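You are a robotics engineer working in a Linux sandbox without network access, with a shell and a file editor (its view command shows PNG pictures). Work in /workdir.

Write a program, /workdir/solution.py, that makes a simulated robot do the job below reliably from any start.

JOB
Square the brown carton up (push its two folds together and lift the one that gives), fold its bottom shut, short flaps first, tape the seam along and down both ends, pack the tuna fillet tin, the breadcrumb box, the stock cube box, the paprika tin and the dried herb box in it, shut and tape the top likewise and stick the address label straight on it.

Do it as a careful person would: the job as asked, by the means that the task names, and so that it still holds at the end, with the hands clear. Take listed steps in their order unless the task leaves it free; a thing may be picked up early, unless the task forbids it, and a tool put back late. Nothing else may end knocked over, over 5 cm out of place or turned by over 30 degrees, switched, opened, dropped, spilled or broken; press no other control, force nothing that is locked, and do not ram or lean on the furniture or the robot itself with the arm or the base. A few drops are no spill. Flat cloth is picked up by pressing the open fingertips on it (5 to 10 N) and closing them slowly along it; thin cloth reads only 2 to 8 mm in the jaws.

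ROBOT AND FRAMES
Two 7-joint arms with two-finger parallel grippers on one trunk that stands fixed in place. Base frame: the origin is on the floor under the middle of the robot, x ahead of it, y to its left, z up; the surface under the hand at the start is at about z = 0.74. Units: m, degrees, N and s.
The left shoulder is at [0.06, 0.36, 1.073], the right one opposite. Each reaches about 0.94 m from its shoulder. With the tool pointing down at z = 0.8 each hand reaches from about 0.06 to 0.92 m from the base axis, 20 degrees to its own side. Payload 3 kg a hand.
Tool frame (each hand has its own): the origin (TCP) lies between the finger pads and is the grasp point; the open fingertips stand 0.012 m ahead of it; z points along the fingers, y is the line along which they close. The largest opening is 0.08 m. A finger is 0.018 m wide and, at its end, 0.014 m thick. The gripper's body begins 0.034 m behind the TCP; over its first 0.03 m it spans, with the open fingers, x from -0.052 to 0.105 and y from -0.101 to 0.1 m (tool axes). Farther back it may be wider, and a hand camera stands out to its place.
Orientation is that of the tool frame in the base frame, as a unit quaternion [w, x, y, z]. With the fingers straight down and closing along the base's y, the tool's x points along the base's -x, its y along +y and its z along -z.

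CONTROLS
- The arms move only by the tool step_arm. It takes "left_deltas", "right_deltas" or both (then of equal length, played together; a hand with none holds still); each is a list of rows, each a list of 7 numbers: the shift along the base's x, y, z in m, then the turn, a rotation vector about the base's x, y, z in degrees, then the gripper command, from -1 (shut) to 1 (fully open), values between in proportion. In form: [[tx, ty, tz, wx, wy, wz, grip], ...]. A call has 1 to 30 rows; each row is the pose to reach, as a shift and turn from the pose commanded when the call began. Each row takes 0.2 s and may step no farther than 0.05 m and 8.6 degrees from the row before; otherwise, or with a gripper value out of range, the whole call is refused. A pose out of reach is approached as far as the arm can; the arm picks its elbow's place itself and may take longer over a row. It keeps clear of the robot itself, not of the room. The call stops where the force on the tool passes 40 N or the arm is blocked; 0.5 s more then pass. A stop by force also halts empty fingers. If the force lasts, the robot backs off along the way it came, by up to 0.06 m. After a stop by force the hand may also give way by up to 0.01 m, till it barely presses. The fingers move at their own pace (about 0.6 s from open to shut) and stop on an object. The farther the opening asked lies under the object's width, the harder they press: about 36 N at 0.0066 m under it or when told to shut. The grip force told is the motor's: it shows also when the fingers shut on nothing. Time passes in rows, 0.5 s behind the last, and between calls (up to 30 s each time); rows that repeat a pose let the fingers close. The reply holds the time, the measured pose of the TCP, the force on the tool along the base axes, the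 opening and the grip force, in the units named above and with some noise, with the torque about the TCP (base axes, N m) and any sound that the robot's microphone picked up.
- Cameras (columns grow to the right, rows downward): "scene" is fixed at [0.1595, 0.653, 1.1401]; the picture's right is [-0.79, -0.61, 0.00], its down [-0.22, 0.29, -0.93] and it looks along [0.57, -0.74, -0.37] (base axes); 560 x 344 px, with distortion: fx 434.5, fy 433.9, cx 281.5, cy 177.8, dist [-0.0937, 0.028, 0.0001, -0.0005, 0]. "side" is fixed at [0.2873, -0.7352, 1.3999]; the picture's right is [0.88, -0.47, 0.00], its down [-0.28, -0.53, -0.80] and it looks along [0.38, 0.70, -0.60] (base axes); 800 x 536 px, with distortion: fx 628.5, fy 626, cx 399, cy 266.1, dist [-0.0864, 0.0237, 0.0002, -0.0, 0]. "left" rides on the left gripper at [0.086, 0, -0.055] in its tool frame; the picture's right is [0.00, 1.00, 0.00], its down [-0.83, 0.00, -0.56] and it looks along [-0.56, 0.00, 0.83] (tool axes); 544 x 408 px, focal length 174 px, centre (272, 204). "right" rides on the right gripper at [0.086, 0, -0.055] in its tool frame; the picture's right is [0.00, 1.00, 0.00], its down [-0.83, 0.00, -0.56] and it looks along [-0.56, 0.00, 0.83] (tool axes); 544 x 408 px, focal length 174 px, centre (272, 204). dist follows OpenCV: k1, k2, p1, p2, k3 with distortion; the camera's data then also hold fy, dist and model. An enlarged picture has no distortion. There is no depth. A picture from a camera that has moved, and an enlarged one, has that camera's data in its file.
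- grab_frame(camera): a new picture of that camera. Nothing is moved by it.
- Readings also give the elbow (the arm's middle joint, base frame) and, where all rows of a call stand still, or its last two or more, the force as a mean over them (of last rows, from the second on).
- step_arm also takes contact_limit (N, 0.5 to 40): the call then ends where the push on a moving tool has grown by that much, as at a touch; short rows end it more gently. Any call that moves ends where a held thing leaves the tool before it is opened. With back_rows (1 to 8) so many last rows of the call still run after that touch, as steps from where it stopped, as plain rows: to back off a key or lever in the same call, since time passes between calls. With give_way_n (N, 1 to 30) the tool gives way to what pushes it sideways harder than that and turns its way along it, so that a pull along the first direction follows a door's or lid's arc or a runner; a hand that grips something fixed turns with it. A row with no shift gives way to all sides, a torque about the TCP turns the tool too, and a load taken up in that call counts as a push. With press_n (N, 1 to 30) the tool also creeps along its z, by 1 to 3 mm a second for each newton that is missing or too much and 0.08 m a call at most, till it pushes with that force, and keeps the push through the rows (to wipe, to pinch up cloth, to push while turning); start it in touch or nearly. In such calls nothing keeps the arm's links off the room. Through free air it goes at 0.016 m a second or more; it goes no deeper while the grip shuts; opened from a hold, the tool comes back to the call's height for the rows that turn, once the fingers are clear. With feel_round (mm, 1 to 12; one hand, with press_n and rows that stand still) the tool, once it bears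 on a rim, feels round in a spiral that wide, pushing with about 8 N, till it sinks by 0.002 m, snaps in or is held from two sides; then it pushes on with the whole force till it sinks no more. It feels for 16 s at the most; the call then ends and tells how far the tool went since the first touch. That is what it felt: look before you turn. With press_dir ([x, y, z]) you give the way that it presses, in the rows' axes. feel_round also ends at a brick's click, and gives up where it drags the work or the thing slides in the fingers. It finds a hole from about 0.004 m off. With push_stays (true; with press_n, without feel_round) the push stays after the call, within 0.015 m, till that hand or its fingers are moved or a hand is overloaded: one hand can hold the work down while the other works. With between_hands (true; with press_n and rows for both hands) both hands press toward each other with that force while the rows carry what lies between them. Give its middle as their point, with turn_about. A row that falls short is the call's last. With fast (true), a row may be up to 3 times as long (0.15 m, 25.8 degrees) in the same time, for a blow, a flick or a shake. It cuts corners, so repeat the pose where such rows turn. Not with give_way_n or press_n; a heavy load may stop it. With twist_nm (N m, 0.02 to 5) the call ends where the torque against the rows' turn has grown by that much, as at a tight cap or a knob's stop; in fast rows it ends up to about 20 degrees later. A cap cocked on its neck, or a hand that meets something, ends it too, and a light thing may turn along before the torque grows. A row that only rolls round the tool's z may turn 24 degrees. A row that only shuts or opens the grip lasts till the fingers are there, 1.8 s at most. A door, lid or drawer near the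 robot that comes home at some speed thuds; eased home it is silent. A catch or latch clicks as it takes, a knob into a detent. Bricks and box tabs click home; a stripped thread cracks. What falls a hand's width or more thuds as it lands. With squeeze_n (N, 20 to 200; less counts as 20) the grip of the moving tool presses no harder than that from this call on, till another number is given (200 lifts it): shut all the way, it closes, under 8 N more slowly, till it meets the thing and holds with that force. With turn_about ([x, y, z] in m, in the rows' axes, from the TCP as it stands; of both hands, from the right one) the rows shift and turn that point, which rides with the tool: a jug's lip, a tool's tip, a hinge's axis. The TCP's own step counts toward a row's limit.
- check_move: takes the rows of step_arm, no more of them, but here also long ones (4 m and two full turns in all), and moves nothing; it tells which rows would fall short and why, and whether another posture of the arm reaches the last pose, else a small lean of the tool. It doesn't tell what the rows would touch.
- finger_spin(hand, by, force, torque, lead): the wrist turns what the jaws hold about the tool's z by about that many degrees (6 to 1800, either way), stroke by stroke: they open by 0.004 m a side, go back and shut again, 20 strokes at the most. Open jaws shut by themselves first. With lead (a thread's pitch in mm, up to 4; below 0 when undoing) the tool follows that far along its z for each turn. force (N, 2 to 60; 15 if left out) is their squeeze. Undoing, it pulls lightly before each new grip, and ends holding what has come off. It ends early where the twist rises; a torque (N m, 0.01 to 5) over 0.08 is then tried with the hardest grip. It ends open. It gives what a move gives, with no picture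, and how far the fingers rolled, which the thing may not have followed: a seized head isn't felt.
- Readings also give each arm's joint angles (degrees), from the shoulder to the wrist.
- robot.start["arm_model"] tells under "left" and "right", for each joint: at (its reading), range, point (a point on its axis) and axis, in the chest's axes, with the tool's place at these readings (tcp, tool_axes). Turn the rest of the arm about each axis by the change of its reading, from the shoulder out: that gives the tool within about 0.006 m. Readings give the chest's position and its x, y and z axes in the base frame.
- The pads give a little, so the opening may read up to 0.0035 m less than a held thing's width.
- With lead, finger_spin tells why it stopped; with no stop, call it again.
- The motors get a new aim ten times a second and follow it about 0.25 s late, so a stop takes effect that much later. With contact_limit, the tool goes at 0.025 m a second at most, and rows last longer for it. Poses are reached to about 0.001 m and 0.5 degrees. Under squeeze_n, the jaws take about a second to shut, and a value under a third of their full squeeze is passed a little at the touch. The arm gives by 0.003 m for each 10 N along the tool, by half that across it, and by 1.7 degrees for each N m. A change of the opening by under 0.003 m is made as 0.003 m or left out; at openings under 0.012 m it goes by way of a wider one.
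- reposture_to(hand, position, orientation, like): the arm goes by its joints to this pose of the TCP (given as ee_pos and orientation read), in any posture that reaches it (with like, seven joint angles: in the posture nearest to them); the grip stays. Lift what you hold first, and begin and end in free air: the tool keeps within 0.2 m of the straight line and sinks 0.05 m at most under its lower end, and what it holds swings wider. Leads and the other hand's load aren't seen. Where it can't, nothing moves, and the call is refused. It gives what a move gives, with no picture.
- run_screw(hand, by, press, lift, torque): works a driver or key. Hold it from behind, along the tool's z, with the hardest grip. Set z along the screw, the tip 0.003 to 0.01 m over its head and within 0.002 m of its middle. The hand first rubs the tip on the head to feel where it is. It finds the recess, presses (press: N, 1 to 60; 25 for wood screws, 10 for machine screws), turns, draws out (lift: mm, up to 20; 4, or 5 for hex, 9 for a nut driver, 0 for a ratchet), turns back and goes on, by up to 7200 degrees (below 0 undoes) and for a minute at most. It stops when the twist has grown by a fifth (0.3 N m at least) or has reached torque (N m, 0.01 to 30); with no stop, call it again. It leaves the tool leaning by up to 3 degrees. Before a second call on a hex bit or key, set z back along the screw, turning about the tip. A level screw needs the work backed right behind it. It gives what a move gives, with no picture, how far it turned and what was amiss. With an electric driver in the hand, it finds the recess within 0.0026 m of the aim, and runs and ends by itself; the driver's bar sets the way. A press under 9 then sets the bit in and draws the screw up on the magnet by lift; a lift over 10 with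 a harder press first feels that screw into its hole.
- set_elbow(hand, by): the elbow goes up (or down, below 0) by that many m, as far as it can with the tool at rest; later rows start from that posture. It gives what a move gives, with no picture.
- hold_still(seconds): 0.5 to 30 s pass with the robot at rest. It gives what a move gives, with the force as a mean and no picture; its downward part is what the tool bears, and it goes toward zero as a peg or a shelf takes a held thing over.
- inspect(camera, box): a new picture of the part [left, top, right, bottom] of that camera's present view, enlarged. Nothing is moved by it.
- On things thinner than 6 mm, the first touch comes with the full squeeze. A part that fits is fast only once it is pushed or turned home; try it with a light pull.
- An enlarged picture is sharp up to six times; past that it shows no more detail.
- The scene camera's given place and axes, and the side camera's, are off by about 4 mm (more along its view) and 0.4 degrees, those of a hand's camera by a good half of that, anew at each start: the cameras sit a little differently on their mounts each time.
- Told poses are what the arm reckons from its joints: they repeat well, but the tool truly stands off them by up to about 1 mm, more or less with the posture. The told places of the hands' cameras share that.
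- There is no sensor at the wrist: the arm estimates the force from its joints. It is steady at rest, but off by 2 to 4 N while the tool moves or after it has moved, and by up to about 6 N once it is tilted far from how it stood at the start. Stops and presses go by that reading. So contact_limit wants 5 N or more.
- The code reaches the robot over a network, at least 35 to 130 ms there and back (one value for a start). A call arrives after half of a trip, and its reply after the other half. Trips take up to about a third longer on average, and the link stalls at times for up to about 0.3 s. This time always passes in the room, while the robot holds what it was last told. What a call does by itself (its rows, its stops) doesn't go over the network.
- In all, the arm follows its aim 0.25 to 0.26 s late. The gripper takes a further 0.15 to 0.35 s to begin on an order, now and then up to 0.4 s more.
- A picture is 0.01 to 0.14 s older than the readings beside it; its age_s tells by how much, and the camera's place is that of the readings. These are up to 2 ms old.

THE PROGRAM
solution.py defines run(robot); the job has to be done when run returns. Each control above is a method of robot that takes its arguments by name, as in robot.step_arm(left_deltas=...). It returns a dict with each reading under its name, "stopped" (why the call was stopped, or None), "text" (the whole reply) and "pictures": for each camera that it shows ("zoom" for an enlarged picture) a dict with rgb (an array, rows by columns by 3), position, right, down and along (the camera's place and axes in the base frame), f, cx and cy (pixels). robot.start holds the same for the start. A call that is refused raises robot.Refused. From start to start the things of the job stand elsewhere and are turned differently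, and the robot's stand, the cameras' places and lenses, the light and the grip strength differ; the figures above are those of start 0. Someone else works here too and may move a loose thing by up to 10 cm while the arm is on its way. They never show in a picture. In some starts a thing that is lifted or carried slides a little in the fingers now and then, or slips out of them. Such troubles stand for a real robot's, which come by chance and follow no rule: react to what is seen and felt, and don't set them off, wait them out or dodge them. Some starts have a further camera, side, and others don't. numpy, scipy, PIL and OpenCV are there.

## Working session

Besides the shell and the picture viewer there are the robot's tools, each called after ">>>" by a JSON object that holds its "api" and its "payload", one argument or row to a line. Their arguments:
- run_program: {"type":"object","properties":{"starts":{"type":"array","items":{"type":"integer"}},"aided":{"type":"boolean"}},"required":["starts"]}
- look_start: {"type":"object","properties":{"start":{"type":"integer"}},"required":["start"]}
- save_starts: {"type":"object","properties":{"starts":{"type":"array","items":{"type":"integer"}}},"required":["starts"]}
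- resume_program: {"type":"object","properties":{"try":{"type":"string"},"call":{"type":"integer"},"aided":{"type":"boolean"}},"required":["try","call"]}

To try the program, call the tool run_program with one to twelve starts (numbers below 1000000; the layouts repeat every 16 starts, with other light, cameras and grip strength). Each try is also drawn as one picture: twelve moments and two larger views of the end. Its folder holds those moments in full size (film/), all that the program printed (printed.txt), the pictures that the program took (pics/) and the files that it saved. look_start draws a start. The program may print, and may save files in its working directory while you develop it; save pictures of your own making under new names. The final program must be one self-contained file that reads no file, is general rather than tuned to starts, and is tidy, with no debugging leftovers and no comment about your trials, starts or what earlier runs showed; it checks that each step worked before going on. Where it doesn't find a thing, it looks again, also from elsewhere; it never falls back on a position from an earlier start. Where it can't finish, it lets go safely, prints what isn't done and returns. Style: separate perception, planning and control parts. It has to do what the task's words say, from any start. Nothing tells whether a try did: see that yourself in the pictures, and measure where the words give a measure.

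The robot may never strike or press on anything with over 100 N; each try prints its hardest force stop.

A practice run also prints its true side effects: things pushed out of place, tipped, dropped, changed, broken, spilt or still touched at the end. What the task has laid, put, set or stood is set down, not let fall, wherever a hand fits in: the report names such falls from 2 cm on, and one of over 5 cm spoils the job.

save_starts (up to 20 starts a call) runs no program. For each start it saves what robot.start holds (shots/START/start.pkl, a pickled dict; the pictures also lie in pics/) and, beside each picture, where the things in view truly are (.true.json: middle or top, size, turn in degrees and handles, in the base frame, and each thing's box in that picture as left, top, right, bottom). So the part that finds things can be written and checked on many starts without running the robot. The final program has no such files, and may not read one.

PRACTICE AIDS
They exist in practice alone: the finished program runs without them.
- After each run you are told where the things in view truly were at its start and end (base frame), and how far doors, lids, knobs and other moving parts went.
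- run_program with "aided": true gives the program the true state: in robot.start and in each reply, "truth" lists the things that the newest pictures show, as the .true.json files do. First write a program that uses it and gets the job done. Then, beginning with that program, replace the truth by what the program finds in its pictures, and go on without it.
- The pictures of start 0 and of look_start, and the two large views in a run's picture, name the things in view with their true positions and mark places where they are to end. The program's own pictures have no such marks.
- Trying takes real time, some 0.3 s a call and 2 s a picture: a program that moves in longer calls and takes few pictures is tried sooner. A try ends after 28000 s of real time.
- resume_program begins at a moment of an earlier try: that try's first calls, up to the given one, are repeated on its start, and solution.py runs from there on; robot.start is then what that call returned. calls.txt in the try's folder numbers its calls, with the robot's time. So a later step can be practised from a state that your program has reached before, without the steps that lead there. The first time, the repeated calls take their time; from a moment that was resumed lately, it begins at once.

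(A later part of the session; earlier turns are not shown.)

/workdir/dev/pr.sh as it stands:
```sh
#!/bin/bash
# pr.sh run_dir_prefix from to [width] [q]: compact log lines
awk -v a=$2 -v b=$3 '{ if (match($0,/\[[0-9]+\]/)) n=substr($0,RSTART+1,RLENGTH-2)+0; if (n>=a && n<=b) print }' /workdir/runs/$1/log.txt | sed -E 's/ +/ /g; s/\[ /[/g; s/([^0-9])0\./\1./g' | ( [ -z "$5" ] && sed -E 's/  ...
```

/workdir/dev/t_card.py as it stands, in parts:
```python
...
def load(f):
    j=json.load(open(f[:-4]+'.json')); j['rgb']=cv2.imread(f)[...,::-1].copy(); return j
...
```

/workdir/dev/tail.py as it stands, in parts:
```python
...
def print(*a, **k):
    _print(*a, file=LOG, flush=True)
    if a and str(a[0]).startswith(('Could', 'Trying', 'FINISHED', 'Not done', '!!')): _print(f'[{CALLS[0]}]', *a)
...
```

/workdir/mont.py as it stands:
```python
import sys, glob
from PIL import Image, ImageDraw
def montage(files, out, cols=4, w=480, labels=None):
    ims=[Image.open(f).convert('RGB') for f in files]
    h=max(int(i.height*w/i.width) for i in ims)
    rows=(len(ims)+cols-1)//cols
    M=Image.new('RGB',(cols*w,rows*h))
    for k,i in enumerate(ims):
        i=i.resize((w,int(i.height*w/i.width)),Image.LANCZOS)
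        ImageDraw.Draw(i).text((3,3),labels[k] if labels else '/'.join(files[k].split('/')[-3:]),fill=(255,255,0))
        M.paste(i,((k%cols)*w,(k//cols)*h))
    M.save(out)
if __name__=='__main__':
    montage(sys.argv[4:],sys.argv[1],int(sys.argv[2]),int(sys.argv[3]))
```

```bash
cd /workdir && cat src/e_job.py | sed -n 420,660p
```

```text
            self.roll((along, -TAB, lean, twist))
            if "snap" in arms.heard:
                break
        self.roll((along, -TAB, lean), (along - 0.035, -TAB, lean), step=0.01)

    # ---- turning over ---------------------------------------------------------------------------

    def turn_over(self):
        carton, spot = self.carton, work_spot(self.mat)
        if not carton.on_flaps:
            return
        on_end = spot + X * 0.01 + Z * (END - BOARD / 2)
        self.turn_quarter(carton.centre - carton.along * 0.03, carton.yaw, -50, on_end + Z * 0.03)
        upright = Carton(*spot[:2], 0, 180 - carton.skew)
        self.turn_quarter(on_end + [-0.024, 0, 0.04], 0, -80, upright.centre + [0.04, 0, 0.0255])
        self.carton, self.taped = upright, False
        self.locate(upright, WALLS)

    def turn_quarter(self, start, yaw, roll, goal):
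        """Clamp the long walls at one point, tip the carton away from the robot, and set that point down at the goal."""
        def raised(poses, height):
            return {hand: shifted(pose, Z * height) for hand, pose in poses.items()}

        arms, squeeze, lift = self.arms, -0.004, MAT + 0.195
        arms.move_both(raised(clamping(start, yaw, roll, 0.045), 0.08), clamping(start, yaw, roll, 0.016))
        arms.move_both(clamping(start, yaw, roll, squeeze), step=0.005, rest=1)
        expect((arms.force("left") - arms.force("right"))[1] > 6, "the hands do not meet the carton")
        arms.move_both(*(clamping(at_height(start + (goal - start) * share, lift), yaw * (1 - share), roll + 90 * share, squeeze)
                         for share in np.linspace(0, 1, 7)), clamping(goal + Z * 0.01, 0, roll + 90, squeeze), step=0.02, turn=5)
        arms.move_both(clamping(goal, 0, roll + 90, squeeze), clamping(goal, 0, roll + 90, 0.012), step=0.004)
        arms.move_both(raised(clamping(goal, 0, roll + 90, 0.047), 0.08))

    # ---- packing --------------------------------------------------------------------------------

    def pack(self, name):
        spot, tried = work_spot(self.mat), []
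        for _ in range(10):
            kind, plan = self.approach(name, tried)
            if plan and kind == "drag":
                self.drag(plan)
            elif plan:
                self.transfer(plan, kind == "pack")
                if kind == "pack" and self.shows_inside(name, plan.hand):
                    break
            elif self.shows_inside(name, "right"):
                break
            else:
                self.shove(spot[1] - 0.1 if self.carton.y > spot[1] - 0.05 else spot[1])
                tried.clear()
        else:
            raise Stalled("it does not get into the carton")
        if abs(self.carton.y - spot[1]) > 0.03:
            self.shove(spot[1])
        del self.goods[name]
        for hand in () if self.goods else HANDS:
            self.arms.park(hand)

    def approach(self, name, tried):
        """Hover over a thing with a move for it that has not been tried; gives its kind and poses, if there is one."""
        look_round = True
        for _ in range(6):
            if look_round:
                self.arms.park("right")
                if not self.look_at_goods(name):
                    break
            box = self.goods[name]
            kind, plan = plan_packing(name, box, self.carton, self.obstacles(but=name) + carton_boxes(self.carton), tried)
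            if plan is None:
                break
            try:
                seen = self.look_closely(name, plan)
            except Stalled:
                seen = None
            shift = np.linalg.norm(seen.centre - box.centre) if seen else 1.0
            if shift < 0.006 and seen.size == box.size:
                tried.append(plan)
                seen = replace(seen, yaw=box.yaw + wrap(seen.yaw - box.yaw, 180))
                return kind, plan._replace(grasp=carried(plan.grasp, box, seen))
            if seen is None or seen.size != box.size and not look_round:
                tried.append(plan)
            self.goods[name], look_round = seen or box, shift > 0.025
        return None, None

    def look_closely(self, name, plan):
        box = self.goods[name]
        self.arms.park(OTHER[plan.hand])
        self.arms.travel({plan.hand: within_reach(plan.hand, shifted(plan.grasp, -plan.grasp.frame[:, 2] * 0.11))}, CARRY + 0.06)
        return find_good(self.eyes.zoom(plan.hand, box.corners(), 0.025), name, True)

    def shows_inside(self, name, hand):
        self.arms.park(OTHER[hand])
        frame = self.arms.aim[hand].frame if self.arms.aim[hand].frame[2, 2] < -0.99 else down()
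        self.arms.travel({hand: within_reach(hand, peering(self.carton, frame))}, CARRY + 0.04)
        return lies_in(self.eyes.zoom(hand, self.carton.panels()[::3, 0], 0.04), self.carton, name)

    def shove(self, y):
        """Slide the open carton aside, to get at what lies under its flap, or back."""
        arms, path = self.arms, shoving(self.carton, y)
        arms.park("left")
        arms.travel({"right": shifted(path[0], Z * 0.045)})
        expect(not arms.move("right", path[0], step=0.004, contact_limit=10), "the hand does not fit between the flaps")
        arms.move("right", *path[1:], step=0.008)
        arms.shift("right", Z * 0.12)
        self.locate(replace(self.carton, y=y, yaw=0))

    def drag(self, plan):
        arms, (_, hand, press, release) = self.arms, plan
        back = -press.frame[:, 2]
        try:
            arms.move(hand, shifted(press, back * 0.05))
            expect(not arms.move(hand, shifted(press, back * 0.02), shifted(press, Z * 0.005), step=0.004, contact_limit=10),
                   "the hand lands on something")
            arms.move(hand, Pose(), press_n=5, press_dir=[0, 0, -1], rest=6)
            arms.move(hand, Pose(at_height(release.point, arms.aim[hand].point[2])), press_n=5, press_dir=[0, 0, -1], step=0.008)
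        except Stalled as trouble:
            print(f"Trying again: {trouble}.")
        arms.back_off(hand)

    def transfer(self, plan, inside):
        """Pick a thing up and set it down, or back where it was if the way is barred."""
        arms, (_, hand, grasp, release) = self.arms, plan
        try:
            self.pick(hand, grasp)
            self.put(hand, release, inside)
        except Stalled as trouble:
            print(f"Trying again: {trouble}.")
            if arms.holds(hand, 0.018):
                self.put(hand, grasp, False)
                self.locate(self.carton, WALLS)
            arms.back_off(hand)

    def pick(self, hand, grasp):
        arms, back = self.arms, -grasp.frame[:, 2]
        arms.move(hand, shifted(grasp, back * 0.05))
        expect(not arms.move(hand, grasp, step=0.004, contact_limit=10), "the fingers land on something")
        expect(arms.grip(hand, SHUT) > 0.018, "the fingers shut on nothing")
        arms.move(hand, Pose(grasp.point + Z * 0.01), Pose(grasp.point + Z * 0.01 + back * 0.07), step=GENTLE)

    def put(self, hand, release, inside):
        arms = self.arms
        over = Pose(at_height(release.point, max(CARRY, release.point[2] + 0.03)), release.frame)
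        arms.travel({hand: shifted(over, self.carton.across * 0.16) if inside else over}, CARRY)
        arms.move(hand, over, Pose(at_height(over.point, 0.88) if inside else release.point + Z * 0.015))
        arms.move(hand, Pose(release.point), step=0.005, contact_limit=10)
        expect(not inside or arms.pose(hand).point[2] < self.carton.lid[2], "the hand does not fit between the flaps")
        arms.grip(hand, release.opening - 0.004)
        arms.move(hand, Pose(release.point - release.frame[:, 2] * 0.11))

    # ---- label ----------------------------------------------------------------------------------

    def lay_label(self):
        if self.label is None and self.label_on_lid():
            return
        arms, carton, path = self.arms, self.carton, laying_label(self.carton)
        arms.park("right")
        if self.look_at_goods("label"):
            self.take_label()
        expect(self.label is None, "the label is not to be seen")      # once taken, it clings to a finger
        arms.travel({"left": shifted(path[0], Z * 0.04 - carton.along * 0.018)._replace(opening=SHUT)}, carton.lid[2] + 0.15)
        arms.move("left", *path, step=0.005, turn=3, rest=3)
        arms.batch = 5      # short calls from here on, as the controller may break long ones off
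        arms.grip("left", 0.012)
        arms.shift("left", -carton.along * 0.03, step=0.003)
        arms.shift("left", Z * 0.05 - carton.along * 0.06, step=0.016)
        expect(self.label_on_lid(), "the label does not lie on the carton")

    def take_label(self):
        arms, grasp, ahead = self.arms, label_grasp(self.label), heading(self.label.yaw)
        arms.travel({"left": shifted(grasp, Z * 0.06 - ahead * 0.08)})
        arms.move("left", shifted(grasp, -ahead * 0.04))
        arms.move("left", grasp, step=0.008, rest=1)
        arms.grip("left", SHUT)
        self.label = None
        arms.shift("left", Z * 0.01 - ahead * 0.02, Z * 0.04 - ahead * 0.05, Z * 0.1 - ahead * 0.1, step=0.006)

    def label_on_lid(self):
        carton = self.carton
        aside = Pose(at_height([0.6, carton.y + 0.34], CRUISE))
        for back in (0, 0.05):
            self.arms.move_both({"left": aside, "right": above("right", carton.x - back, carton.y)})
            label = find_label(self.eyes.zoom("right", carton_strokes(carton)[:, 0]), carton.lid[2])
            if label:
                return label
        return None

    def press_label(self):
        """Dab the label down along its length; a wipe would drag the carton."""
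        arms, carton = self.arms, self.carton
        for along in (-0.04, 0, 0.04):
            dab = Pose(label_place(carton) + carton.along * along + Z * TIP, down(carton.yaw), 0.03)
            arms.travel({"right": shifted(dab, Z * 0.01)}, carton.lid[2] + 0.03)
            arms.move("right", shifted(dab, -Z * 0.003), step=0.004, rest=1)
        label = self.label_on_lid()
        expect(label and abs(label.yaw - carton.yaw) < 6, "the label does not lie straight on the carton")

    # ---- when a step stalls ---------------------------------------------------------------------

    def attempt(self, title, step):
        """Try a step up to three times; tells whether it was done."""
        for tries in range(3):
            try:
                if tries:
                    self.take_stock()
                step()
                return True
            except Stalled as trouble:
                print(f"Could not {title}: {trouble}.")
                self.let_go()
        return False

    def let_go(self):
        for move, hand in product((self.arms.back_off, self.arms.park), HANDS):
            with suppress(Stalled):
                move(hand)

    def take_stock(self):
        """See how the carton was left."""
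        known = self.carton
        if known and known.lying:
            upended = [Carton(*work_spot(self.mat)[:2], yaw, 75, on_flaps=True) for yaw in (-75, 0)]
            self.locate(known, skew_spread=8, others=[*upended, *(replace(known, skew=skew) for skew in range(15, 80, 15))])
        elif known and self.taped:
            self.locate(known, others=[Carton(*work_spot(self.mat)[:2], 0)] if known.on_flaps else [])
        elif known:
            self.locate(known, WALLS, others=[replace(known, flaps=(62, 30, 62, 30))])


def run(robot):
    job = Job(robot)
    steps = job.steps()
    for index, (title, step) in enumerate(steps):
        if not job.attempt(title, step):
            print("Not done: " + "; ".join(title for title, _ in steps[index:]) + ".")
            return
    print("The carton is packed, taped and labelled.")
```

```bash
cd /workdir && cat src/d_control.py; grep -n "^def \|^class \|^[A-Z_]* = " src/c_planning.py
```

```text
# =============================================================================
# Control
# =============================================================================

BRISK, GENTLE = 0.04, 0.02                          # metres a row, through free air
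EASY_POSTURE = [0, 18, -25, 98, 8, 67, -58]         # joint angles of a parked arm


class Stalled(Exception):
    """A step did not go as it should."""


def expect(condition, complaint):
    if not condition:
        raise Stalled(complaint)


class Arms:
    """Takes the hands through poses and keeps their latest readings."""

    def __init__(self, robot):
        self.robot, self.reading, self.heard = robot, robot.start, ""
        self.aim = {hand: self.pose(hand) for hand in HANDS}
        self.adrift = set()         # hands whose commanded pose is only roughly known
        self.batch = 30             # rows a call

    def pose(self, hand):
        frame = Rotation.from_quat(np.roll(self.reading[f"{hand}_orientation"], -1)).as_matrix()
        return Pose(np.array(self.reading[f"{hand}_ee_pos"]), frame, self.reading[f"{hand}_opening"])

    def force(self, hand):
        return np.array(self.reading[f"{hand}_wrist_force"])

    def holds(self, hand, width):
        """Whether the fingers press on something of at least this width."""
        return self.reading[f"{hand}_grasp_force"] > 8 and self.pose(hand).opening > width

    def move(self, hand, *poses, **options):
        return self.move_both(*({hand: pose} for pose in poses), **options)

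    def shift(self, hand, *shifts, **options):
        return self.move(hand, *(shifted(self.aim[hand], shift) for shift in shifts), **options)

    def grip(self, hand, opening):
        try:
            self.move(hand, Pose(opening=opening), rest=4, step=0.01)
        except Stalled:     # a jolt halts the fingers
            self.move(hand, Pose(opening=opening), rest=4, step=0.01)
        return self.pose(hand).opening

    def hold_down(self, hand, force):
        """Keep a hand pressing on what lies under it."""
        self.move(hand, Pose(), press_n=force, press_dir=[0, 0, -1], push_stays=True, rest=8)

    def move_both(self, *stages, step=BRISK, turn=7.5, rest=0, **options):
        """Go through stages of poses by hand; tells whether a touch that was asked for ended the move."""
        rows = self.rows(stages, step, turn)
        rows += rows[-1:] * rest
        self.heard = ""
        while rows:
            count = next((i for i, row in enumerate(rows[:self.batch]) for hand, pose in row.items()
                          if np.linalg.norm(turn_between(self.aim[hand].frame, pose.frame)) > 160), self.batch)
            if self.play(rows[:count], options):
                return True
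            rows = rows[count:]
        if step >= BRISK and not options:
            for hand in self.adrift & set(stages[0]):
                self.take_measured(hand)
                self.adrift.remove(hand)
        return False

    def rows(self, stages, step, turn):
        now, rows = {hand: self.aim[hand] for hand in stages[0]}, []
        for stage in stages:
            goal = {hand: Pose(*(old if new is None else new for old, new in zip(now[hand], stage[hand]))) for hand in now}
            spans = {hand: np.array([np.r_[pose.point, attitude(hand, pose.frame)] for pose in (now[hand], goal[hand])])
                     for hand in now}
            count = int(max(max(np.linalg.norm(change[:3]) / step, (np.linalg.norm(change[3:6]) + abs(change[6])) / turn)
                            for change in (end - start for start, end in spans.values())) + 0.999) or 1
            for index in range(1, count + 1):
                between = {hand: start + (end - start) * index / count for hand, (start, end) in spans.items()}
                rows.append({hand: Pose(values[:3], frame_of(values[3:]), goal[hand].opening)
                             for hand, values in between.items()})
            now = goal
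        return rows

    def play(self, rows, options):
        deltas = {f"{hand}_deltas": [[*map(float, row[hand].point - self.aim[hand].point),
                                      *map(float, turn_between(self.aim[hand].frame, row[hand].frame)),
                                      float(np.clip(2 * row[hand].opening / OPEN - 1, -1, 1))] for row in rows]
                  for hand in rows[0]}
        taken = self.order("step_arm", **deltas, **options)
        text, stopped = self.reading["text"], self.reading["stopped"]
        self.heard += "".join(line for line in text.splitlines() if line.startswith("heard"))
        self.aim.update(rows[-1])
        doubtful = not taken or "out of reach" in text
        short = doubtful and any(np.linalg.norm(self.pose(hand).point - self.aim[hand].point) > 0.004 for hand in rows[0])
        hands = [hand for hand in HANDS if hand in rows[0] or f"({hand} hand)" in (stopped or "")]
        if stopped or short or "press_n" in options:
            for hand in hands:
                self.take_measured(hand)
        if stopped or doubtful or "press_n" in options:
            self.adrift.update(hands)
        expect(not short, "a pose was not reached")
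        expect(not stopped or "contact_limit" in options and "left the tool" not in stopped, stopped)
        return bool(stopped)

    def order(self, control, **arguments):
        """Call a control and keep its readings; tells whether it took the call."""
        try:
            self.reading = getattr(self.robot, control)(**arguments)
            return True
        except self.robot.Refused:
            self.reading = self.robot.hold_still(seconds=0.5)
            return False

    def park(self, hand):
        """Take a hand out of the way, and its arm back to an easy posture if the shoulder has swung round."""
        if np.linalg.norm(self.aim[hand].point - parked(hand).point) > 0.005:
            self.travel({hand: parked(hand)})
        if np.abs(np.subtract(self.reading[f"{hand}_joint angles"], EASY_POSTURE)).max() > 35:
            point, frame, _ = self.aim[hand]
            self.order("reposture_to", hand=hand, position=point.tolist(), like=EASY_POSTURE,
                       orientation=np.roll(Rotation.from_matrix(frame).as_quat(), 1).tolist())
            self.take_measured(hand)

    def back_off(self, hand):
        """Draw a hand back from whatever it touches."""
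        back = -self.aim[hand].frame[:, 2]
        if self.aim[hand].point[2] < CRUISE - 0.03:
            self.move(hand, *(within_reach(hand, shifted(self.aim[hand], shift))
                              for shift in (back * 0.01 + Z * 0.005, back * 0.07 + Z * 0.03)), step=GENTLE)

    def take_measured(self, hand):
        self.aim[hand] = self.pose(hand)._replace(opening=self.aim[hand].opening)

    def travel(self, goals, height=CRUISE):
        """Up to a height that clears what stands about, across, and down to these poses by hand."""
        def raised(hand, pose):
            return within_reach(hand, pose._replace(point=at_height(pose.point, max(pose.point[2], height))))

        self.move_both({hand: raised(hand, self.aim[hand]) for hand in goals},
                       {hand: raised(hand, goal) for hand, goal in goals.items()}, goals)


class Eyes:
    """Takes pictures with the cameras on the hands."""
    FINGER_ROW = 0.6        # share of the picture's height that lies above the fingers

    def __init__(self, arms):
        self.arms = arms
        self.mounts = {hand: np.zeros(6) for hand in HANDS}
        self.gains, self.first = {}, {}

    def wide(self, hand):
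        picture = self.arms.robot.grab_frame(camera=hand)["pictures"][hand]
        if hand not in self.gains:
            self.gains[hand] = white_balance(picture)
        view = View(picture, self.gains[hand], self.mounts[hand])
        self.first.setdefault(hand, (view, self.arms.pose(hand)))
        return view

    def zoom(self, hand, points, margin=0.0):
        """An enlarged picture that takes in these points and a margin round them."""
        if hand not in self.first:
            self.wide(hand)
        (view, then), now = self.first[hand], self.arms.pose(hand)
        points = (points[:, None] + CORNERS * [margin, margin, 0]).reshape(-1, 3)
        pixels = view.pixels(then.point + (points - now.point) @ now.frame @ then.frame.T)
        full = np.array(view.shape[::-1])
        low, high = np.clip([pixels.min(axis=0) - 6, pixels.max(axis=0) + 6], 0, full)
        size = full * np.clip(np.max((high - low) / full), 1 / 5, 1)
        corner = (low + high - size) / 2
        corner[1] = min(corner[1], max(high[1], self.FINGER_ROW * full[1]) - size[1])
        corner = np.clip(corner, 0, full - size)
        box = [int(round(value)) for value in (*corner, *(corner + size))]
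        return View(self.arms.robot.inspect(camera=hand, box=box)["pictures"]["zoom"], self.gains[hand], self.mounts[hand])
12:PLAY = 0.014                        # the fingers open this much wider than what they take
13:CRUISE = 1.05                       # height at which a hand clears everything
14:CARRY = 0.90                        # and at which goods pass over the spread flaps
15:SKIM = 0.025                        # the tape gun is carried this low over the bench, so that a slip does no harm
16:TAB = 0.048                         # the roller goes this far down the end walls
17:SHOULDERS = {hand: np.array([0.06, 0.36 * SIDE[hand], 1.073]) for hand in HANDS}
18:END = LENGTH / 2 + BOARD            # from the carton's middle to the outside of an end wall
19:PINCH = 0.057                       # from a flap's hinge to where it is pinched
20:FLAT_SKEW = 2
21:FLAT_HALF = (LENGTH + WIDTH) / 2
24:def shifted(pose, shift):
28:def tip_at(point, frame, edge, opening=None):
33:def attitude(hand, frame):
42:def frame_of(lean_and_yaw):
46:def spare_stretch(hand, pose):
52:def spare_reach(hand, pose):
59:def within_reach(hand, pose):
66:def hand_points(pose):
77:def clearance(points, obstacles):
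81:def solid_points(box, count=7):
86:def gun_boxes(gun):
92:def label_boxes(label):
97:def carton_boxes(carton):
104:def parked(hand):
108:def above(hand, x, y):
113:def beside(hand, spot):
118:def work_spot(mat):
125:class Squaring:
164:def squaring_merit(flat, mat, obstacles):
174:def plan_squaring(mat, obstacles):
181:def sliding(flat, goal, mat, height):
189:def upper_hinge(carton):
194:def pinch(carton, hinge, pitch):
200:def standing_up(carton):
211:def standing(carton):
219:def spreading(carton, hand, angle, radius, gap=0.0):
227:def folding_short(carton, name, angle):
237:def holding_short(carton):
245:def folding_long(carton, hand, angle, offset=0.0):
253:def on_lid(carton, along, across, height, turn=0):
261:def gun_grasp(gun):
265:def seated(pose, seat):
271:def gun_swing(carton):
281:def round_corner(carton):
286:def over_end(carton, name):
292:def rolling(carton, along, height, lean, twist=0):
301:def clamping(point, yaw, roll, gap):
315:STOWAGE = dict(zip(GOODS, ((0.054, 0, 0, 0), (-0.053, 0, 0, 0), (0, -0.051, 0, 0),
319:def stowed(name, size, carton):
325:def peering(carton, frame):
330:def shoving(carton, y):
338:def carried(grasp, box, goal):
344:def grasps_of(box, leans, offsets):
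352:def room_for(hand, pose, obstacles):
363:def releases_in(carton, name, grasp, box):
373:def best_of(plans):
378:def packings(name, box, carton, obstacles):
387:def ranked(poses, obstacles):
394:def relays(name, box, carton, obstacles):
408:def presses_at(spots, leans):
416:def presses_on(box, obstacles):
428:def drags(box, obstacles):
442:def alike(first, second):
447:def plan_packing(name, box, carton, obstacles, failed):
462:def label_frame(yaw, pitch):
467:def label_grasp(label):
473:def label_place(carton):
477:def laying_label(carton):
```

```bash
cd /workdir && sed -n 1,125p src/c_planning.py; sed -n 258,312p src/c_planning.py
```

```text
# =============================================================================
# Planning
# =============================================================================

Pose = namedtuple("Pose", "point frame opening", defaults=(None, None, None))   # None: as it was
Transfer = namedtuple("Transfer", "room hand grasp release")

TIP, FINGER = 0.012, 0.009          # the fingertips stand this far ahead, and to either side
OPEN, SHUT = 0.08, 0.0
PLAY = 0.014                        # the fingers open this much wider than what they take
CRUISE = 1.05                       # height at which a hand clears everything
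CARRY = 0.90                        # and at which goods pass over the spread flaps
SKIM = 0.025                        # the tape gun is carried this low over the bench, so that a slip does no harm
TAB = 0.048                         # the roller goes this far down the end walls
SHOULDERS = {hand: np.array([0.06, 0.36 * SIDE[hand], 1.073]) for hand in HANDS}
END = LENGTH / 2 + BOARD            # from the carton's middle to the outside of an end wall
PINCH = 0.057                       # from a flap's hinge to where it is pinched
FLAT_SKEW = 2
FLAT_HALF = (LENGTH + WIDTH) / 2


def shifted(pose, shift):
    return pose._replace(point=pose.point + shift)


def tip_at(point, frame, edge, opening=None):
    """The pose that puts one edge of the fingertips (+1: the camera's) on a point."""
    return Pose(point - frame @ [FINGER * edge, 0, TIP], frame, opening)


def attitude(hand, frame):
    """A tool frame as a lean (rotation vector) and a yaw that lies within the wrist's range."""
    axis = np.cross(-Z, frame[:, 2])
    lean = axis / (np.linalg.norm(axis) + 1e-12) * np.arctan2(np.linalg.norm(axis), -frame[2, 2])
    camera = Rotation.from_rotvec(-lean).apply(np.array(frame[:, 0]))
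    middle = -50 * SIDE[hand]
    return np.r_[np.degrees(lean), wrap(yaw_of(-camera) - middle) + middle]


def frame_of(lean_and_yaw):
    return Rotation.from_rotvec(np.radians(lean_and_yaw[:3])).as_matrix() @ down(lean_and_yaw[3])


def spare_stretch(hand, pose):
    """How much farther the arm could stretch at this pose, and the heading of its wrist."""
    wrist = pose.point - 0.2104 * pose.frame[:, 2] - SHOULDERS[hand]
    return 0.714 - np.hypot(np.hypot(*wrist[:2]) - 0.088, wrist[2]), yaw_of(wrist)


def spare_reach(hand, pose):
    """The spare stretch; below 0 the pose is too far off, or the wrist does not turn to it."""
    spare, bearing = spare_stretch(hand, pose)
    outward_yaw = -SIDE[hand] * attitude(hand, pose.frame)[3]
    return spare if pose.frame[2, 2] >= -0.5 or -SIDE[hand] * bearing - 130 < outward_yaw < 215 else -1.0


def within_reach(hand, pose):
    """The pose, drawn toward the shoulder if it is too far off."""
    while spare_stretch(hand, pose)[0] < 0.008 and pose.point[0] > 0.4:
        pose = shifted(pose, unit(at_height(SHOULDERS[hand] - pose.point, 0)) * 0.005)
    return pose


def hand_points(pose):
    """Points on the fingers, body, camera and wrist."""
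    parts = [grid([-FINGER, 0, FINGER], side * (pose.opening / 2 + np.linspace(0, thickness, 3)), z)
             for side in (-1, 1) for z, thickness in ((TIP, 0.014), (0, 0.017), (-0.012, 0.021), (-0.024, 0.026))]
    for z in (-0.034, -0.06, -0.09):
        parts += [grid([-0.035, 0, 0.035], np.linspace(-0.102, 0.102, 11), z), grid([-0.052], [-0.045, 0, 0.045], z),
                  grid([0.055, 0.08, 0.108 if z > -0.06 else 0.122], [-0.025, 0, 0.025], min(z, -0.048))]
    parts += [grid([-0.05, 0, 0.05], [-0.05, 0, 0.05], z) for z in (-0.13, -0.18)]
    return pose.point + np.concatenate([part.reshape(-1, 3) for part in parts]) @ pose.frame.T


def clearance(points, obstacles):
    return min(obstacle.distance(points).min() for obstacle in obstacles)


def solid_points(box, count=7):
    shares = np.linspace(-0.5, 0.5, count)
    return box.centre + (grid(shares, shares, 0).reshape(-1, 3) * box.size) @ rotation(Z, box.yaw).T


def gun_boxes(gun):
    turn = rotation(Z, gun.yaw)
    rolls = [Box(gun.hub - Z * 0.022, gun.yaw + 30 * k, (2 * ROLL * cos(15), ROLL * 0.55, 0.056)) for k in range(6)]
    return rolls + [Box(gun.hub + turn @ HANDLE_FROM_HUB, gun.yaw, (0.13, 0.02, 0.03))]


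def label_boxes(label):
    feeder = at_height(label.centre + heading(label.yaw) * 0.024, TABLE + FEEDER[2] / 2)
    return [Box(feeder, label.yaw, FEEDER), replace(label, size=(*LABEL, 0.012))]


def carton_boxes(carton):
    """The open carton with its long flaps spread flat and its short flaps upright."""
    short = [Box(carton.lid + carton.along * LENGTH / 2 * end + Z * FLAP / 2, carton.yaw, (0.016, WIDTH, FLAP)) for end in (-1, 1)]
    return [Box(carton.centre, carton.yaw, (2 * END, WIDTH + 2 * BOARD, DEPTH)),
            Box(carton.lid, carton.yaw, (LENGTH, WIDTH + 2 * FLAP + 2 * BOARD, 0.014)), *short]


def parked(hand):
    return Pose(np.array([0.64, 0.62 * SIDE[hand], CRUISE + 0.03]), down(-40 * SIDE[hand]))


def above(hand, x, y):
    """A pose that looks down on the bench ahead of this point."""
    return within_reach(hand, Pose(np.array([x, y, CRUISE]), down(), OPEN))


def beside(hand, spot):
    """A pose that looks at the carton from the hand's own side."""
    return within_reach(hand, Pose(at_height(spot + Y * SIDE[hand] * 0.17, 1.11), leaning(Y * SIDE[hand], 20), OPEN))


def work_spot(mat):
    """Where the carton is folded: on the mat, as far as the left arm reaches."""
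    return np.array([mat[0] - 0.062, max(mat[1] - 0.015, -0.315), MAT])


# ---- squaring up ----------------------------------------------------------------------------------

class Squaring:

# ---- tape gun -------------------------------------------------------------------------------------

def gun_grasp(gun):
    return Pose(gun.hub + rotation(Z, gun.yaw) @ GRIP_FROM_HUB, down(gun.yaw), 0.05)


def seated(pose, seat):
    """The pose that puts a gun which has shifted in the fingers where this pose would put one that has not."""
    frame = pose.frame @ rotation(Y, -seat.sag)
    return pose._replace(point=pose.point + pose.frame[:, 0] * seat.slide - frame[:, 2] * seat.sink, frame=frame)


def gun_swing(carton):
    """Poses to the right of the carton that stand the level gun up over its roller, in line with the seam."""
    poses = []
    for pitch in range(0, 90, 15):
        below = (ROLLER_FROM_GRIP[0] + ROLLER) * sin(pitch) + (GUN_TOP + GRIP_FROM_HUB[2] - TABLE) * cos(pitch)
        point = np.array([0.61, carton.y - np.interp(pitch, (30, 75), (0.23, 0.19)), TABLE + SKIM + below])
        poses.append(Pose(point, rotation(heading(90 - pitch), pitch) @ down(-pitch)))
    return poses + [shifted(rolling(carton, -0.04, MAT + ROLLER + SKIM - carton.lid[2], 0), -carton.across * 0.16)]


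def round_corner(carton):
    """Poses that take the hanging gun from there to behind the far wall."""
    return [shifted(rolling(carton, END + 0.034, -0.04, 22), -carton.across * 0.13), rolling(carton, END + 0.03, -0.04, 5)]


def over_end(carton, name):
    """The hand with its camera out beyond an end wall."""
    outward = carton.wall(name)[1]
    return Pose(carton.lid + outward * END + Z * 0.09, tool_frame(-Z, outward))


def rolling(carton, along, height, lean, twist=0):
    """The gun hanging over the seam, its roller here from the lid's middle, its head leaning ahead, the hand twisted on."""
    ahead = carton.along * sin(lean) - Z * cos(lean)
    gun = np.column_stack([ahead, np.cross(-carton.across, ahead), -carton.across])
    return Pose(carton.lid + carton.along * along + Z * height - gun @ ROLLER_FROM_GRIP, gun @ down(twist))


# ---- turning over ---------------------------------------------------------------------------------

def clamping(point, yaw, roll, gap):
    """Both hands on the long walls at either side of a point, rolled about the line between them."""
    across = heading(yaw + 90)
    poses = {}
    for hand in HANDS:
        outward = across * SIDE[hand]
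        frame = rotation(across, roll) @ tool_frame(-Z * cos(65) - outward * sin(65), Z)
        poses[hand] = tip_at(point + outward * (WIDTH / 2 + BOARD + gap), frame, 1, 0.06)
    return poses


# ---- packing --------------------------------------------------------------------------------------
```

```bash
cd /workdir && grep -n "def find_gun" -B25 -A62 src/b_perception.py
```

```text
255-                yield outline
256-
257-
258-def find_good(view, name, thorough=False):
259-    """The packet of this name on the bench; a thorough search also finds it tipped over or on top of something."""
260-    length, width, height = flat = GOODS[name]
261-    on_side, on_end = (length, height, width), (width, height, length)
262-    # How it may lie: its size, how far it may be raised, how much of its sides may not show, and how unlikely that is.
263-    guesses = [(flat, 0, 0.3, 0), (flat, 0, 0.7, 0), (on_side, 0, 0.9, 0.001), (on_end, 0, 0.7, 0.002),
264-               (flat, 0.03, 0.7, 0.0015), (on_side, 0.03, 0.7, 0.002)]
265-    best, least = None, 0.0045
266-    for vivid in (0, 0.06, 0.16):       # a neighbour's dull hue can run into the packet's
267-        for outline in packet_outlines(view, name, vivid):
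268-            for size, raised, shaded, penalty in guesses if thorough else guesses[:1]:
269-                box, misfit = fit_box(view, outline, size, raised, shaded)
270-                misfit += penalty + 0.0007 * bool(vivid)
271-                if misfit < least:
272-                    best, least = box, misfit
273-                if misfit < 0.002:
274-                    break
275-        if least < 0.003:
276-            break
277-    return best
278-
279-
280:def find_gun(view):
281-    """The tape gun on the bench, by the red hub of its roll and its red handle."""
282-    cell = 0.004
283-    points = grid(np.arange(0.45, 1.0, cell), np.arange(-1.0, 0.3, cell), GUN_TOP)
284-    radii = np.hypot(*np.mgrid[-12:13, -12:13]) * cell
285-    disc, ring = radii < HUB - cell, (radii > HUB + cell) & (radii < ROLL - cell)
286-    likeness = cv2.filter2D(view.sample(view.deep_red, view.pixels(points)), -1, disc / disc.sum() - ring / ring.sum())
287-    if likeness.max() < 0.8:
288-        return None
289-    angles = np.arange(0, 360, 10)[:, None] + [0, 1]
290-    rim = np.stack([cos(angles), sin(angles), 0 * angles], axis=-1) * HUB
291-    values, _ = fit_edges([view], [view.greener], lambda v: [view.pixels(at_height(v, GUN_TOP) + rim)],
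292-                          points[likeness > 0.97 * likeness.max()].mean(axis=0)[:2], (0.01, 0.01), (8, 4, 3), 0.08)
293-    hub = at_height(values, GUN_TOP)
294-    handle = grid(np.linspace(-0.055, 0.035, 19), np.linspace(-0.014, 0.014, 15), 0) + HANDLE_FROM_HUB
295-    yaws = np.arange(-135, 135, 0.5)
296-    cover = view.sample(view.deep_red, view.pixels(np.array([hub + handle @ rotation(Z, yaw).T for yaw in yaws]))).mean(axis=(1, 2))
297-    if cover.max() < 0.4:
298-        return None
299-    return Gun(hub, np.average(yaws, weights=np.maximum(cover - 0.6 * cover.max(), 0)))
300-
301-
302-def find_seat(view, tool):
303-    """How the gun sits in the hand that took this picture, by the edges and ends of its handle."""
304-    red = cv2.GaussianBlur(morph(view.deep_red, cv2.MORPH_CLOSE, 15).astype(np.float32), (0, 0), 1)
305-    edges = np.array([[[x + step, side * 0.0105, -0.008] for step in (0, 0.001)]
306-                      for side in (-1, 1) for x in np.linspace(0.02, 0.088, 30)])
307-    stations = np.arange(-0.055, 0.09, 0.0005)
308-
309-    def pixels_of(points, values):
310-        held = points @ (rotation(Y, values[0]) @ rotation(Z, values[3])).T + [0, values[2], values[1]]
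311-        return view.pixels(tool.point + held @ tool.frame.T)
312-
313-    def along_handle(image, values):
314-        return view.sample(image, pixels_of(grid(stations, np.linspace(-0.004, 0.004, 7), -0.0105), values)).mean(axis=1)
315-
316-    shown = stations[along_handle(red, np.zeros(4)) > 0.5]
317-    if len(shown) < 20:
318-        return None
319-    if shown.max() < 0.08:
320-        return Seat(0, 0, HANDLE_ENDS[1] - shown.max())
321-    values, support = fit_edges([view], [red], lambda v: [pixels_of(edges, v)], np.zeros(4), (8, 0.01, 0.003, 4),
322-                                (40, 25, 12, 6, 3), 0.4)
323-    leafy = along_handle(view.leafy, values)[stations < 0.01]
324-    front = stations[5 + np.argmax(leafy[:-10] - leafy[10:])]
325-    return Seat(*values[:2], max(HANDLE_ENDS[0] - front, 0)) if support > 0.6 else None
326-
327-
328-def find_label(view, z):
329-    """The address label, lying level at this height; its yaw points away from the robot."""
330-    def strokes_of(values):
331-        return [view.pixels(rectangle_strokes(at_height(values, z), values[2], LABEL))]
332-
333-    for outline in hulls(morph(morph(view.white, cv2.MORPH_CLOSE, 7), cv2.MORPH_OPEN, 15), 400):
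334-        corners = cv2.boxPoints(cv2.minAreaRect(view.on_plane(outline, z)[:, :2].astype(np.float32) * 1000)) / 1000
335-        short, long = sorted(np.diff(corners[:3], axis=0), key=np.linalg.norm)
336-        if abs(np.linalg.norm(long) - LABEL[0]) < 0.02 and abs(np.linalg.norm(short) - LABEL[1]) < 0.02:
337-            values, support = fit_edges([view], [view.tone], strokes_of, [*corners.mean(axis=0), yaw_of(long)],
338-                                        (0.01, 0.01, 10), (8, 4, 3), 0.06)
339-            label = Box(at_height(values, z), wrap(values[2], 180), (*LABEL, 0.001))
340-            rims = [view.pixels(rectangle_strokes(label.centre, label.yaw, np.add(LABEL, grown))) for grown in (-0.008, 0.016)]
341-            within, beyond = (view.sample(view.white, rim).mean() for rim in rims)
342-            if support > 0.6 and within > 0.7 and beyond < 0.2 and view.shows(rims[1]).all():
```

```bash
cd /workdir && dev/pr.sh 097_start152 352 372 230; ls runs/097_start152/film runs/097_start152 | head -40
```

```text
 [352] take_gun R p[.755 -.548 .921] F[-1 0 0] o50 g0 
 find_gun [353] Gun(hub=array([.829, -.5 , .79 ]), yaw=np.float64(15.246331465657544))
 [354] take_gun R p[.765 -.544 .816] F[-1 -1 0] o50 g0 
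 [355] take_gun R p[.764 -.544 .771] F[-1 1 -1] o50 g0 
 [356] take_gun R p[.764 -.544 .771] F[-2 1 2] o22 g33 
 [357] take_gun R p[.764 -.544 .796] F[0 0 -4] o22 g32 
 [358] lay_tape R p[.61 -.398 .945] F[-2 0 -5] o22 g32 
 [359] lay_tape R p[.632 -.36 .956] F[-3 1 0] o34 g32 
 find_seat [360] [. . .073]
Trying again: the tape gun has slipped.
 [361] withdraw_gun R p[.62 -.359 1.04 ] F[-2 2 -5] o22 g32 
 find_seat [362] [. . .073]
 [363] skim R p[.633 -.359 1.114] F[-1 1 -4] o22 g32 
 find_seat [364] [. . .074]
 [365] skim R p[.632 -.36 1.029] F[0 1 -4] o22 g32 
 find_seat [366] [. . .073]
 [367] skim R p[.599 -.368 1.018] F[0 1 1] o0 g23 stopped in row 10 (right hand): the held thing left the tool; the commanded pose is now th
 [368] put_gun_down R p[.599 -.368 1.018] F[-1 2 1] o50 g0 
 [369] put_gun_down R p[.599 -.369 1.05 ] F[0 0 0] o50 g0 
 [370] seal L p[.565 -.192 .852] F[2 2 12] o60 g0 
 [371] locate R p[.637 -.365 1.111] F[-1 -1 1] o80 g0 
 LOCATE [372] seen (.6373,-.1958) yaw .0 skew 89.7 flaps [90 90 90 90] s.89 | true None
runs/097_start152:
calls.txt
data.pkl
film
film.png
log.txt
pics
printed.txt
solution.py
state0.pkl
state1.pkl
state10.pkl
state11.pkl
state12.pkl
state13.pkl
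state2.pkl
state3.pkl
state4.pkl
state5.pkl
state6.pkl
state7.pkl
state8.pkl
state9.pkl

runs/097_start152/film:
00_0s.png
01_43s.png
02_82s.png
03_124s.png
04_188s.png
05_277s.png
06_347s.png
07_479s.png
08_667s.png
09_826s.png
10_978s.png
11_1138s.png
```

```bash
cd /workdir && python - <<'E'
import json,glob
for s in (0,14,11,1):
    f=sorted(glob.glob(f'shots/{s}/**/*.true.json',recursive=True))
    seen={}
    for p in f:
        d=json.load(open(p))
        for t in (d if isinstance(d,list) else d.get('things',d)):
            try: seen[t['name']]=t
            except Exception as e: pass
    print(s,[ (n, t.get('middle') or t.get('top'), t.get('size')) for n,t in seen.items() if not any(k in n for k in ('tin','box','carton'))])
E
python mont.py v/a.png 2 700 runs/097_start152/film/11_1138s.png start0/pics/000_scene.png
```

```text
0 [('address label', None, [0.076, 0.114, 0.0]), ('slim hot pepper tuna can', None, [0.053, 0.053, 0.056]), ('slim sweet corn tuna can', None, [0.053, 0.053, 0.056])]
14 [('address label', None, [0.076, 0.114, 0.0]), ('stepped side', None, [0.21, 0.009, 0.175])]
11 [('address label', None, [0.076, 0.114, 0.0])]
1 [('address label', None, [0.076, 0.114, 0.0]), ('slim hot pepper tuna can', None, [0.053, 0.053, 0.056]), ('slim sweet corn tuna can', None, [0.053, 0.053, 0.056])]
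```

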